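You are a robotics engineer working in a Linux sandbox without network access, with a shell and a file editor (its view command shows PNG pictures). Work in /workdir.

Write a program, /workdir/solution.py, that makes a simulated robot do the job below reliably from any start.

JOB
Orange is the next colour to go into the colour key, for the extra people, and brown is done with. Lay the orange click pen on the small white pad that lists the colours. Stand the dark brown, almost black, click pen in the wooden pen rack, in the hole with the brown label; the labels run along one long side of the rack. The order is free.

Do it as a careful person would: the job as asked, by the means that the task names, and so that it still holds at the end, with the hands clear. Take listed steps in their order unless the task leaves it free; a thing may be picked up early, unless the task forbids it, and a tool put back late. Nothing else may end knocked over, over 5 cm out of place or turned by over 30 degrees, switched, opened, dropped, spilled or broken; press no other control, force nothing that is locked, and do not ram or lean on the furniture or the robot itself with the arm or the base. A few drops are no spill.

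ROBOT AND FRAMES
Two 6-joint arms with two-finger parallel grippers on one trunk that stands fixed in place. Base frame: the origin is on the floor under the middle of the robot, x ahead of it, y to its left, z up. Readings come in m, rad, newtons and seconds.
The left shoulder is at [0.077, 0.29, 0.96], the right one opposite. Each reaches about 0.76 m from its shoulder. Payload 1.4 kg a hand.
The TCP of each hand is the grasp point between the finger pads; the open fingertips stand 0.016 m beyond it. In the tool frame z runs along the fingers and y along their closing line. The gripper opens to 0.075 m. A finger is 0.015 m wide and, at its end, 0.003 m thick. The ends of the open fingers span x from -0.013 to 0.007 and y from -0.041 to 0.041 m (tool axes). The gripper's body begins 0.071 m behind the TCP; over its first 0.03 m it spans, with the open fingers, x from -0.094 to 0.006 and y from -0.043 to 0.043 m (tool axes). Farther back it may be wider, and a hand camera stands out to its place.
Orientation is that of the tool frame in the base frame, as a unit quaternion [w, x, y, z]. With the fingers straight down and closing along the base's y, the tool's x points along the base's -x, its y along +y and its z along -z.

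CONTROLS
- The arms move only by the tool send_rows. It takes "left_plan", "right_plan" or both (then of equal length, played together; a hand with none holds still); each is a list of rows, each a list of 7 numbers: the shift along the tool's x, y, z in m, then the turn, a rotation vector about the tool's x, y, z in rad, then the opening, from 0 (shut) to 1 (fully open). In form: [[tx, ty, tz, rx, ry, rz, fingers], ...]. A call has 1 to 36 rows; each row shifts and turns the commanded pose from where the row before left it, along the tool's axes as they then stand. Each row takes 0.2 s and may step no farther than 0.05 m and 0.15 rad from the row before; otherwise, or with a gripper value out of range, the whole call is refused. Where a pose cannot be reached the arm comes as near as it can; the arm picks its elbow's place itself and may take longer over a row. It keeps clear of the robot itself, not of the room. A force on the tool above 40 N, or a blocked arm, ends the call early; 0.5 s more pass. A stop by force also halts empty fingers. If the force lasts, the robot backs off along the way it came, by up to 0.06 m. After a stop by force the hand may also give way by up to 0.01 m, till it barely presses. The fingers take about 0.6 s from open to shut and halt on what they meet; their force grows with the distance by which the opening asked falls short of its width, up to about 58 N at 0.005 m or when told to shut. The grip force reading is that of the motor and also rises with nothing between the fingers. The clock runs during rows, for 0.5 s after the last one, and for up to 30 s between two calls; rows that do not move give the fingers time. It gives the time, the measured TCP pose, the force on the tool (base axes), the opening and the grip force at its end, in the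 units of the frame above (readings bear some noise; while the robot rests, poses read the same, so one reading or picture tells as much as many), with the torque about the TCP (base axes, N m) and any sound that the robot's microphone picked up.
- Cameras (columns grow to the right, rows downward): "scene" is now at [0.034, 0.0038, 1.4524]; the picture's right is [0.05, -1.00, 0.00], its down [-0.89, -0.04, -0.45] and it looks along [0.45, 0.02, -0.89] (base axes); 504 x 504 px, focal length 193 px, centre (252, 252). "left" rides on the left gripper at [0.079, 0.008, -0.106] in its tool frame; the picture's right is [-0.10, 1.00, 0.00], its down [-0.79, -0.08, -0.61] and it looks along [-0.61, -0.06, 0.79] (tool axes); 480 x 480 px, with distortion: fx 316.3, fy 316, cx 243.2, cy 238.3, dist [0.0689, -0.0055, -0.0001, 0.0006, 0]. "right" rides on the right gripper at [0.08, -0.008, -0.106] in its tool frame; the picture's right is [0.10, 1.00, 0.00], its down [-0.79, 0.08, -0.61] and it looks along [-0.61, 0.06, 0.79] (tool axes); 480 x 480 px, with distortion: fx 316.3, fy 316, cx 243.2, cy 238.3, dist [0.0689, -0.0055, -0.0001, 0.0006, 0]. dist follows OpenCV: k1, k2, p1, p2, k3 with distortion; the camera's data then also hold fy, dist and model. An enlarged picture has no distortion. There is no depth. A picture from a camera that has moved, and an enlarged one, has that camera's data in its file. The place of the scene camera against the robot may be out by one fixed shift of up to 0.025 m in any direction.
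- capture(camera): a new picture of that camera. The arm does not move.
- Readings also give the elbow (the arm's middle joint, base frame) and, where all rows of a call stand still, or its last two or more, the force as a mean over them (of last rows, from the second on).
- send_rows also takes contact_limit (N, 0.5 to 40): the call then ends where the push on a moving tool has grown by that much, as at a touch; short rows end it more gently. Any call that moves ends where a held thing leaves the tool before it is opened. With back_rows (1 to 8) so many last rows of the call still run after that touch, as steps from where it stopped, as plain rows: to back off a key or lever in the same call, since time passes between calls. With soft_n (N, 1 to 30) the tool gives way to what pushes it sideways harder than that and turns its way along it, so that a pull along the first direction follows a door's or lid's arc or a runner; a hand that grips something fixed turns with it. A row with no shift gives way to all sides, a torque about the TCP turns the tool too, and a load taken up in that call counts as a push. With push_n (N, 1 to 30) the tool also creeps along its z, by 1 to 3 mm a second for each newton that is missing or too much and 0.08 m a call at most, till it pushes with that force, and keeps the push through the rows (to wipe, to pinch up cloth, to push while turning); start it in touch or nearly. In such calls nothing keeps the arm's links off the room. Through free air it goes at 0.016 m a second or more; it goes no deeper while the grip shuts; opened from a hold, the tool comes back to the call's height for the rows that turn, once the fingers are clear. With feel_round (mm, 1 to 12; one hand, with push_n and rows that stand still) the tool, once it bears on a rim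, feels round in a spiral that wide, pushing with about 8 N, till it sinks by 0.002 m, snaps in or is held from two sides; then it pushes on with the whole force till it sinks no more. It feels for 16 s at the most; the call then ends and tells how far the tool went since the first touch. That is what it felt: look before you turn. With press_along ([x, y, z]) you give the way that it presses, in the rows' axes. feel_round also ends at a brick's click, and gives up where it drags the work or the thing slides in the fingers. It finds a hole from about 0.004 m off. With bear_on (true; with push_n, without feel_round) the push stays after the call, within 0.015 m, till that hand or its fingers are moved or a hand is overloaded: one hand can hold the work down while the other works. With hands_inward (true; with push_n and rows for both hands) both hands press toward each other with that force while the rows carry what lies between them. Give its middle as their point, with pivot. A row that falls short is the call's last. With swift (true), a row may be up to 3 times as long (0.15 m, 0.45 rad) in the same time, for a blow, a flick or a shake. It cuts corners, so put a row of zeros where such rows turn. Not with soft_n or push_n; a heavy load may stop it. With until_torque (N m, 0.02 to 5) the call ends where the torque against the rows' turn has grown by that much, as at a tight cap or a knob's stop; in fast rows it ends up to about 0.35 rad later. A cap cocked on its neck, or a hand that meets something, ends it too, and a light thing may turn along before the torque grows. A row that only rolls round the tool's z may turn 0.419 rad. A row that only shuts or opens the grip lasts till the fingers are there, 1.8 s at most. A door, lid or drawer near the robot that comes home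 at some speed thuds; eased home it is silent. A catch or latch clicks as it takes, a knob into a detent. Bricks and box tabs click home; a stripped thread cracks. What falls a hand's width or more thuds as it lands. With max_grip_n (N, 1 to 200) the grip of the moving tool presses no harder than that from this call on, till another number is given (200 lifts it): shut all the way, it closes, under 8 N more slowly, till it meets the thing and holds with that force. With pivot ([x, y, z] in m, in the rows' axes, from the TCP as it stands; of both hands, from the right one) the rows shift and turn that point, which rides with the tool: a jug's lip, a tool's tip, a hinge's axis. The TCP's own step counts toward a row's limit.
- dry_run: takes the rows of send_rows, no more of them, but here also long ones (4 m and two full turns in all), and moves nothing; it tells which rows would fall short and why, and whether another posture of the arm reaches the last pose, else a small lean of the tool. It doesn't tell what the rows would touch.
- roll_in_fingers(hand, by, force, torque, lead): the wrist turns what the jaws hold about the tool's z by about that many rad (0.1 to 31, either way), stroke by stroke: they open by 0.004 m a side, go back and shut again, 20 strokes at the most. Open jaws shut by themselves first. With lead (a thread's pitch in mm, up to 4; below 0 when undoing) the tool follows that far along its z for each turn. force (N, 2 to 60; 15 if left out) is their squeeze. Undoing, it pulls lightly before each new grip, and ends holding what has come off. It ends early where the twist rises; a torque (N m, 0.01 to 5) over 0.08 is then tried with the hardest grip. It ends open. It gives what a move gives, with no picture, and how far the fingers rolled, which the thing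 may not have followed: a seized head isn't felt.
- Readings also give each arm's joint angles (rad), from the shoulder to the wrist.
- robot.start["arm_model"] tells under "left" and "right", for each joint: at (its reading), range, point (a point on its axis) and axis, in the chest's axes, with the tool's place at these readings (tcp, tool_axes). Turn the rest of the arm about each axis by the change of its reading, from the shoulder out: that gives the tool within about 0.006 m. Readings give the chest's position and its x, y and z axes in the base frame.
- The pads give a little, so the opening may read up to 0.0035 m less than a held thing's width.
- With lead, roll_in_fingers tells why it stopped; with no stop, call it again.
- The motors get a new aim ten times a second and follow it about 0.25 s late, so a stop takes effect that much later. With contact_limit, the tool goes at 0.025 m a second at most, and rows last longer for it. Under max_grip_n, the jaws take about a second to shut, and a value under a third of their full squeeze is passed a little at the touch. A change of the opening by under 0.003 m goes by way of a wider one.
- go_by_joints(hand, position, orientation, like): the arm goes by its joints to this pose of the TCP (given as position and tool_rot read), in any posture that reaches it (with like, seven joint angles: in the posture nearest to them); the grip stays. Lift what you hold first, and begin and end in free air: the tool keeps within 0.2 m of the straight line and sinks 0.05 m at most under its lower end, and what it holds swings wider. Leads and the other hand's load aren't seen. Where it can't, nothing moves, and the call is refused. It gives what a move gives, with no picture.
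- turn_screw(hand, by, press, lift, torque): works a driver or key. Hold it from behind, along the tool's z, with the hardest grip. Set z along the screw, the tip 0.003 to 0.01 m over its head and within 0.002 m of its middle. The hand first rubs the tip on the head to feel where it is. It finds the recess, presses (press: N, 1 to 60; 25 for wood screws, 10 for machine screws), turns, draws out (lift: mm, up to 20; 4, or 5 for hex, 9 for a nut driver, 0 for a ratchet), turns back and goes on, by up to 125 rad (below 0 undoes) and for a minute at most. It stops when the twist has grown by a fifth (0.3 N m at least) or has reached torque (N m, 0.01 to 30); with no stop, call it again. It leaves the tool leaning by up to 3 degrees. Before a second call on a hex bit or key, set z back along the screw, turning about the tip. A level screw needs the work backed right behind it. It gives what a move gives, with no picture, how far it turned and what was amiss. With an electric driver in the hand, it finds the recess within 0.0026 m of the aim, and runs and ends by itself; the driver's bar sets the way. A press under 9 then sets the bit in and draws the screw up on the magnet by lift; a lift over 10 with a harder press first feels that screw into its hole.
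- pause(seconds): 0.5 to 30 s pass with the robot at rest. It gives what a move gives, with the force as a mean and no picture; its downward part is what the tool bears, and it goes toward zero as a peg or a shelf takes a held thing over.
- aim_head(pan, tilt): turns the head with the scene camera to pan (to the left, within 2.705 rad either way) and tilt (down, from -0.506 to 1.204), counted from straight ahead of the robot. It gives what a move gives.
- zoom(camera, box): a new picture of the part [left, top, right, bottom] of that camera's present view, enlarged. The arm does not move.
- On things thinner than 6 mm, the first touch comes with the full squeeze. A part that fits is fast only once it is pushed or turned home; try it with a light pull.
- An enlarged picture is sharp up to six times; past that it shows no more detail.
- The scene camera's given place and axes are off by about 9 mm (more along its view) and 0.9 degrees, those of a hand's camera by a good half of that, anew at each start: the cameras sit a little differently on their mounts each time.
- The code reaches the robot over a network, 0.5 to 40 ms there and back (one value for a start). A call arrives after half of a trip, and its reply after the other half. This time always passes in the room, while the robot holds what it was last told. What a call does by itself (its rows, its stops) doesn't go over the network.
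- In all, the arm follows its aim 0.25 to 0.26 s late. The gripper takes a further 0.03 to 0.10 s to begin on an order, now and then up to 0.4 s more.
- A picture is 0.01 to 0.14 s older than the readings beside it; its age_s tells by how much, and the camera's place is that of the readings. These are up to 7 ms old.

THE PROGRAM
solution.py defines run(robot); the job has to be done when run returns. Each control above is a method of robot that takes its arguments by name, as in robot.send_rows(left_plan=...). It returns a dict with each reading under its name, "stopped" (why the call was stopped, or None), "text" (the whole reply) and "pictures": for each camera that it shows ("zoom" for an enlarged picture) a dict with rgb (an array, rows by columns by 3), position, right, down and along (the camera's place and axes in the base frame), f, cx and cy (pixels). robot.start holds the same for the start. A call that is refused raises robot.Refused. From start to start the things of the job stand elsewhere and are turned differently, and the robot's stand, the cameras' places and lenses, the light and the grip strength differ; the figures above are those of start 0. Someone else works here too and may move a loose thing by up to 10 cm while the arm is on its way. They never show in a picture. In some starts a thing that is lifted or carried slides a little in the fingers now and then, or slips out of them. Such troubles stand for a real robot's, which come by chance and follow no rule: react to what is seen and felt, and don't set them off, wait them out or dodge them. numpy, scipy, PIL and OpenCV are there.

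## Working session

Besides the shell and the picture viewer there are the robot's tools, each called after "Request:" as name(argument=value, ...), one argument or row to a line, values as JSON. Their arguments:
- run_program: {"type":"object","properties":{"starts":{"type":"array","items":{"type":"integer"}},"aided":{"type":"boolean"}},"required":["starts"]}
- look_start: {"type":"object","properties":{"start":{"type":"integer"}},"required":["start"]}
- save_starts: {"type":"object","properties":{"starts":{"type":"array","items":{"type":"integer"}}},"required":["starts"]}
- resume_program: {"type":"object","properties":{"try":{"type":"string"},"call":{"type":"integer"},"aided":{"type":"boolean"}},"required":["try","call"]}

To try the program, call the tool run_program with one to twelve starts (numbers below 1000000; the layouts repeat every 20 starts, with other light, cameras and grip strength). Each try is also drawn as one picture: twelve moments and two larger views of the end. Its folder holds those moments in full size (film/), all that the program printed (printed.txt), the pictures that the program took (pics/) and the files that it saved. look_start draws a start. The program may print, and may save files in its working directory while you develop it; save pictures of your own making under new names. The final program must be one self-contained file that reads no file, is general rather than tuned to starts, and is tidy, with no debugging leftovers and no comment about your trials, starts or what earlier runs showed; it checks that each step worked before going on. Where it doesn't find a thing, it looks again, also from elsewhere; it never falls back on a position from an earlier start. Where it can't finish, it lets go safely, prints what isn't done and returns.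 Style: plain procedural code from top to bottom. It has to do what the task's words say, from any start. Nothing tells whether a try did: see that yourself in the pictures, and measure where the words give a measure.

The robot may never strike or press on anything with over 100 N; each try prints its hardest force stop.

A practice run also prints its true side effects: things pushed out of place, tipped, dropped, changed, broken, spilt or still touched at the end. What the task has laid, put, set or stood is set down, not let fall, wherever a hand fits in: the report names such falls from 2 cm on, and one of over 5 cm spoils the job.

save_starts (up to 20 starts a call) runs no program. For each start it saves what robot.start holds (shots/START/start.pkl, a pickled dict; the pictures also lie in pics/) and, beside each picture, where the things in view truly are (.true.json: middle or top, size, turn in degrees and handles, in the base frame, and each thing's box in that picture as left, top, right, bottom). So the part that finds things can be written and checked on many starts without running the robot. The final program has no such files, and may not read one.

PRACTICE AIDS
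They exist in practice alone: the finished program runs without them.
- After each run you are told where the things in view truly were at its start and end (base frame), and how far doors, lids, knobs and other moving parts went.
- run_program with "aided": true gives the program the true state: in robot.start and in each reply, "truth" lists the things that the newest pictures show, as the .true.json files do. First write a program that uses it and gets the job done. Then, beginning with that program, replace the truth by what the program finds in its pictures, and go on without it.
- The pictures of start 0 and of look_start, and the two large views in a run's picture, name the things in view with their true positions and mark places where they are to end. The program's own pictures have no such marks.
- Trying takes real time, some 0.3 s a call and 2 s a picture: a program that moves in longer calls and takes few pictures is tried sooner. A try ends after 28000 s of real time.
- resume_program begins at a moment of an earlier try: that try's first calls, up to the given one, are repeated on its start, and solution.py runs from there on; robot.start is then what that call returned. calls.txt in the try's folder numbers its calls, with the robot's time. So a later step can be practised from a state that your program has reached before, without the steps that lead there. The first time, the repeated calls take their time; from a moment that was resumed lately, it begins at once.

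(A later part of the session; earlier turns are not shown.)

View /tmp/end_026_a.png

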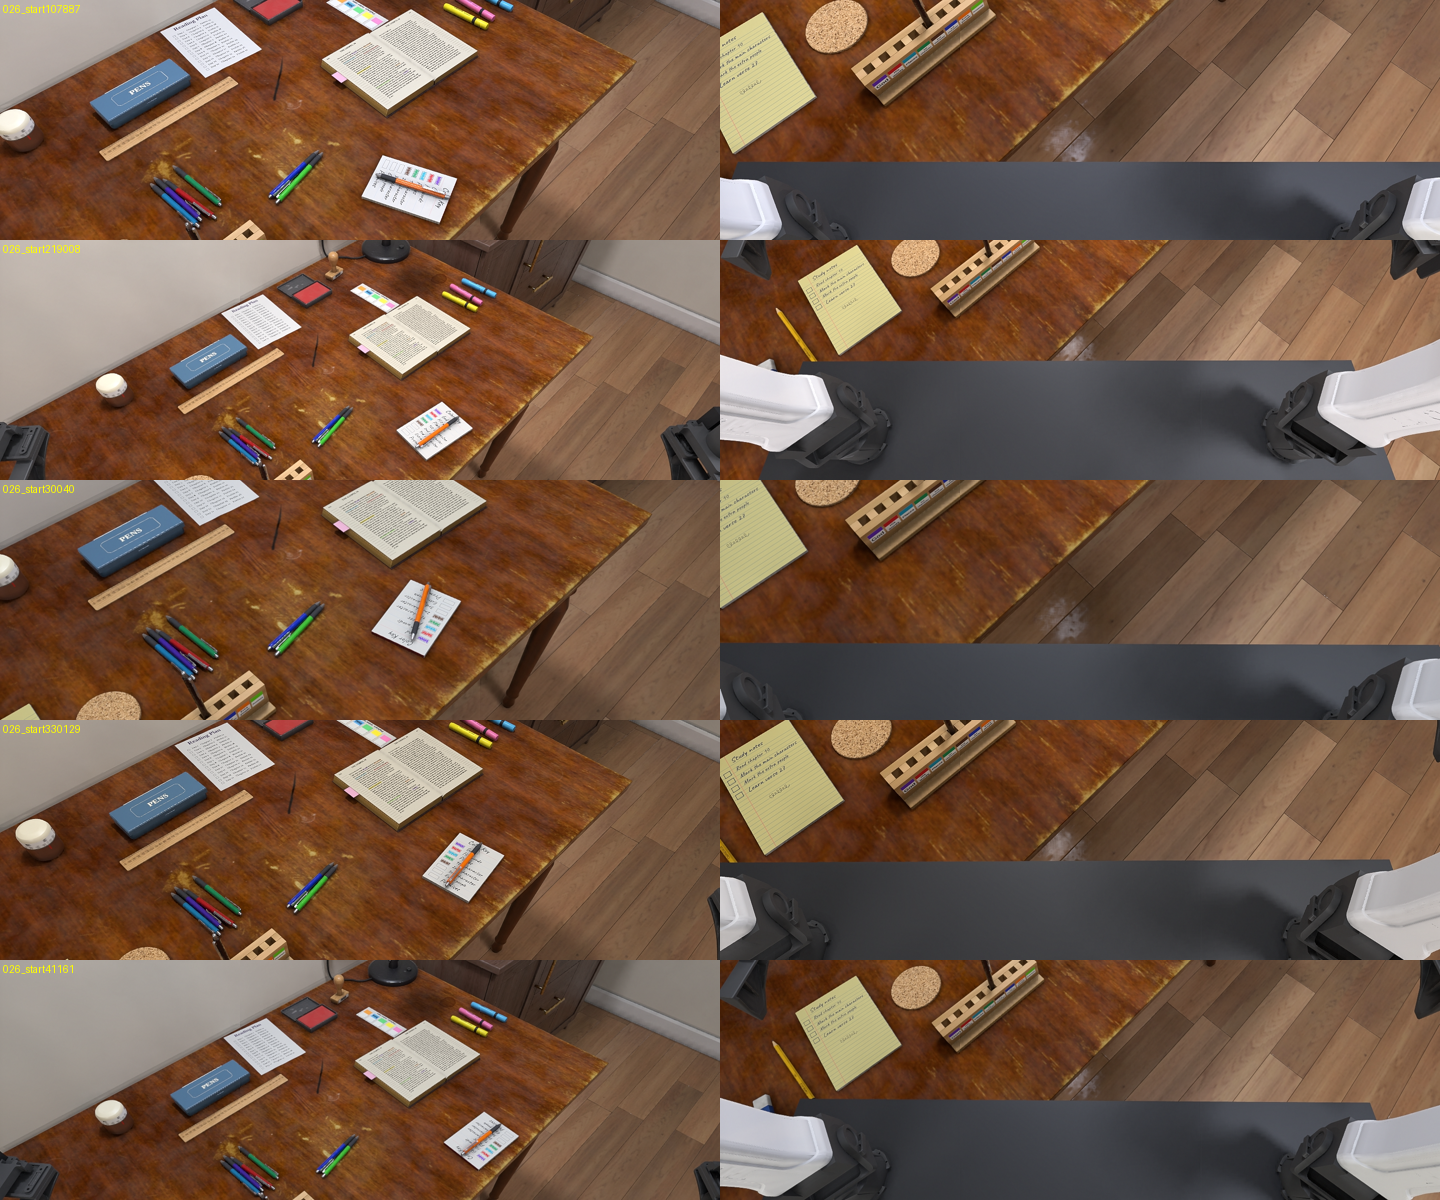

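View /tmp/end_026_b.png

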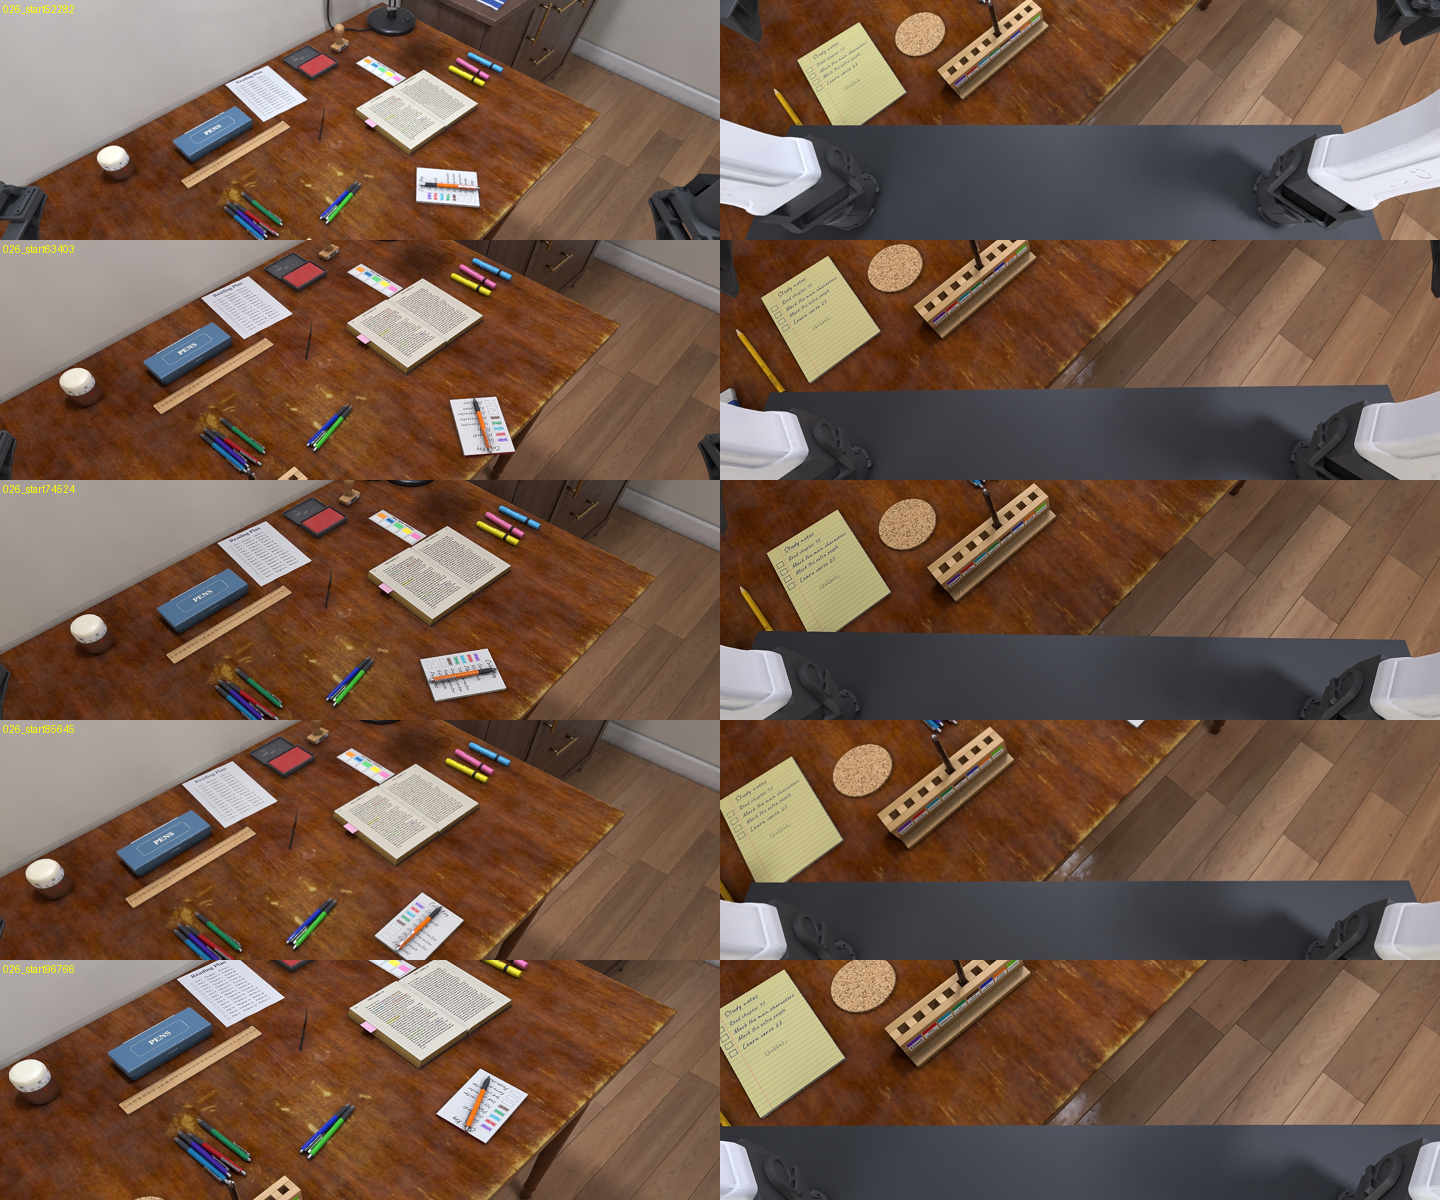

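View /tmp/end_027_a.png

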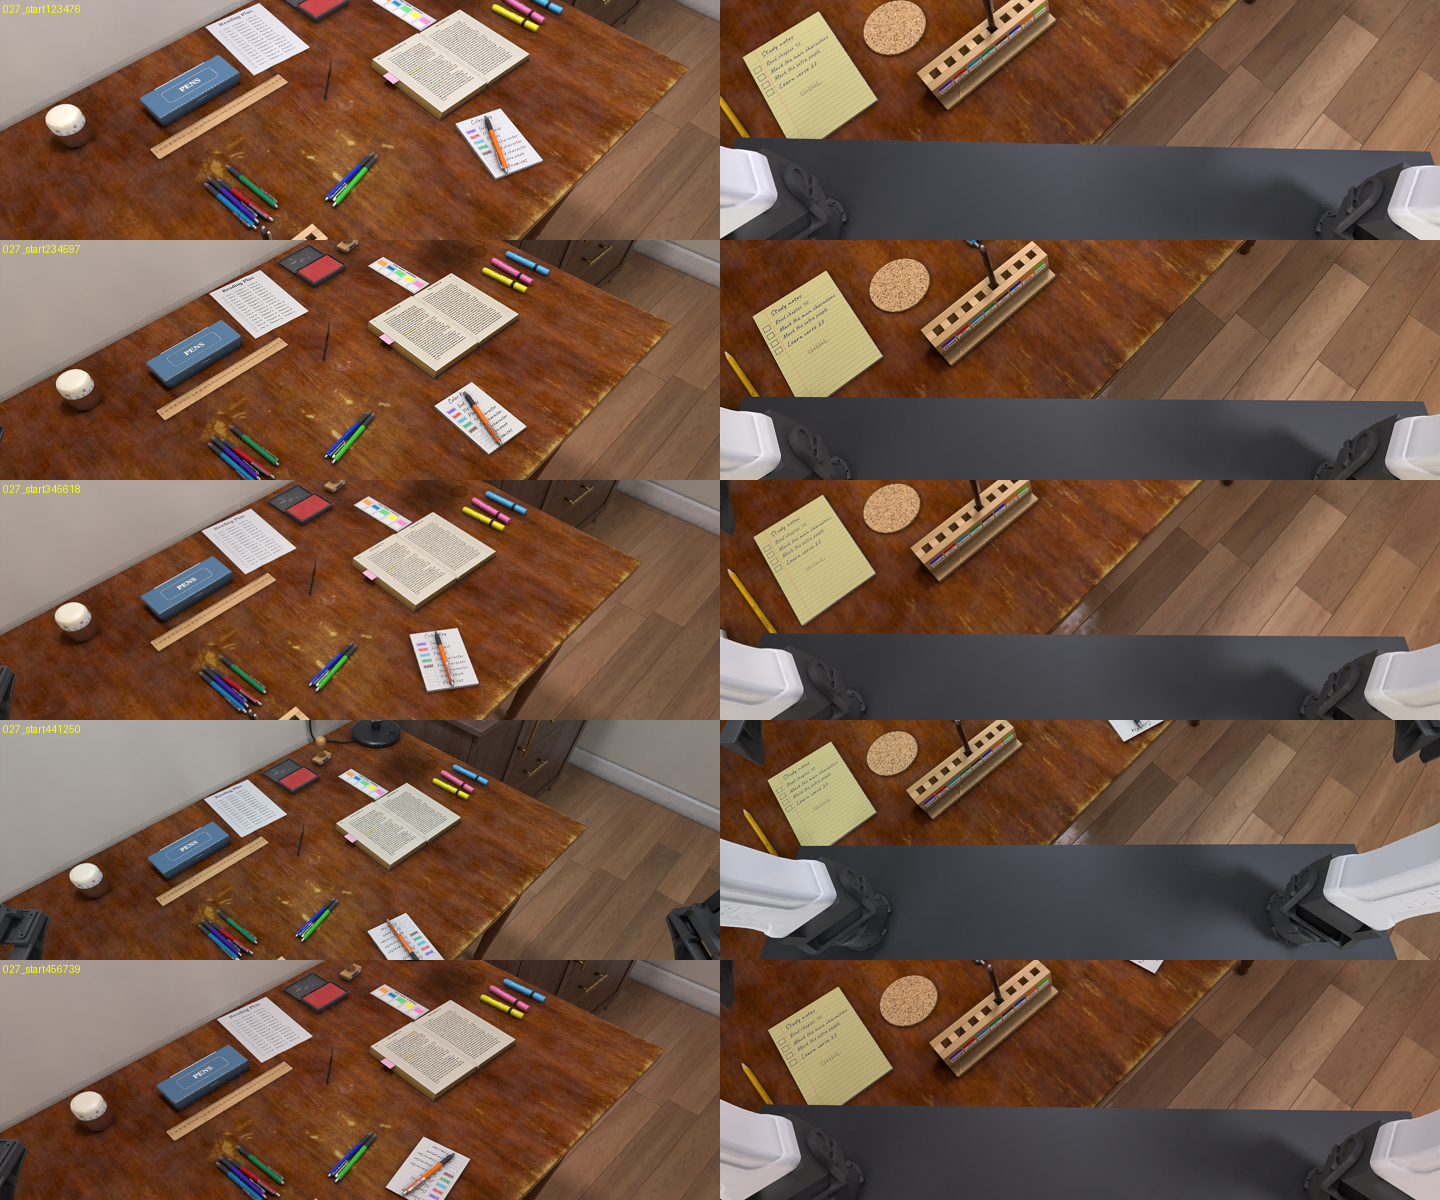

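View /tmp/end_027_b.png

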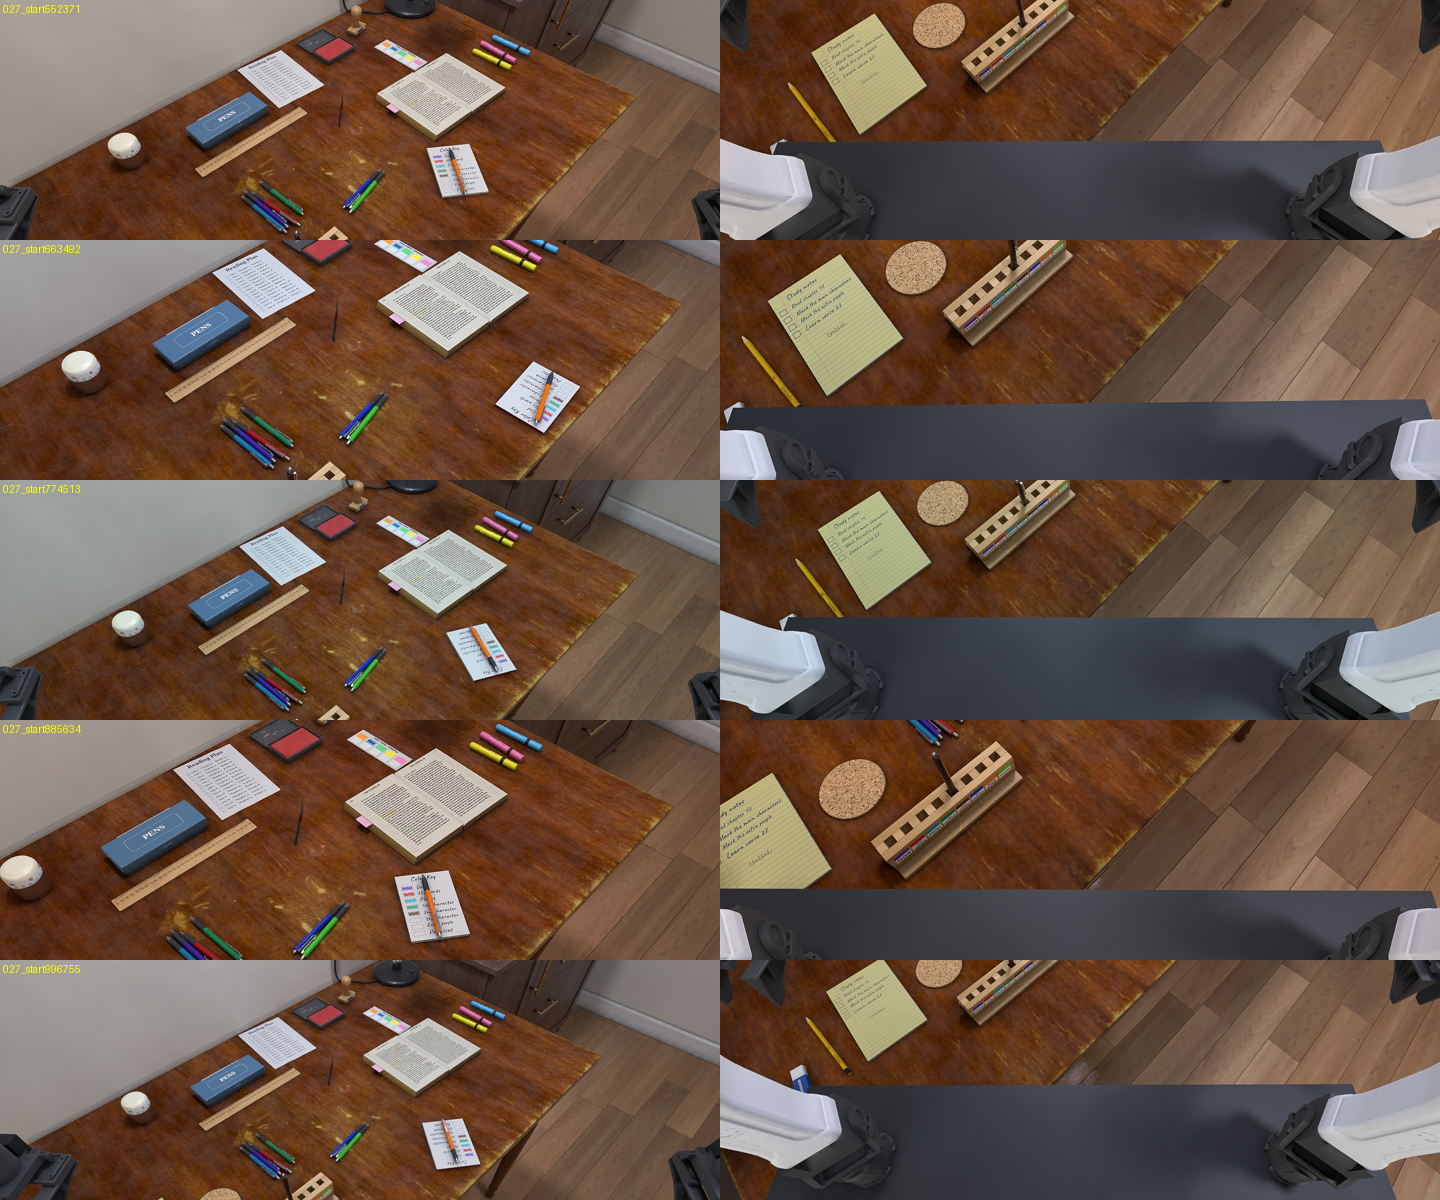

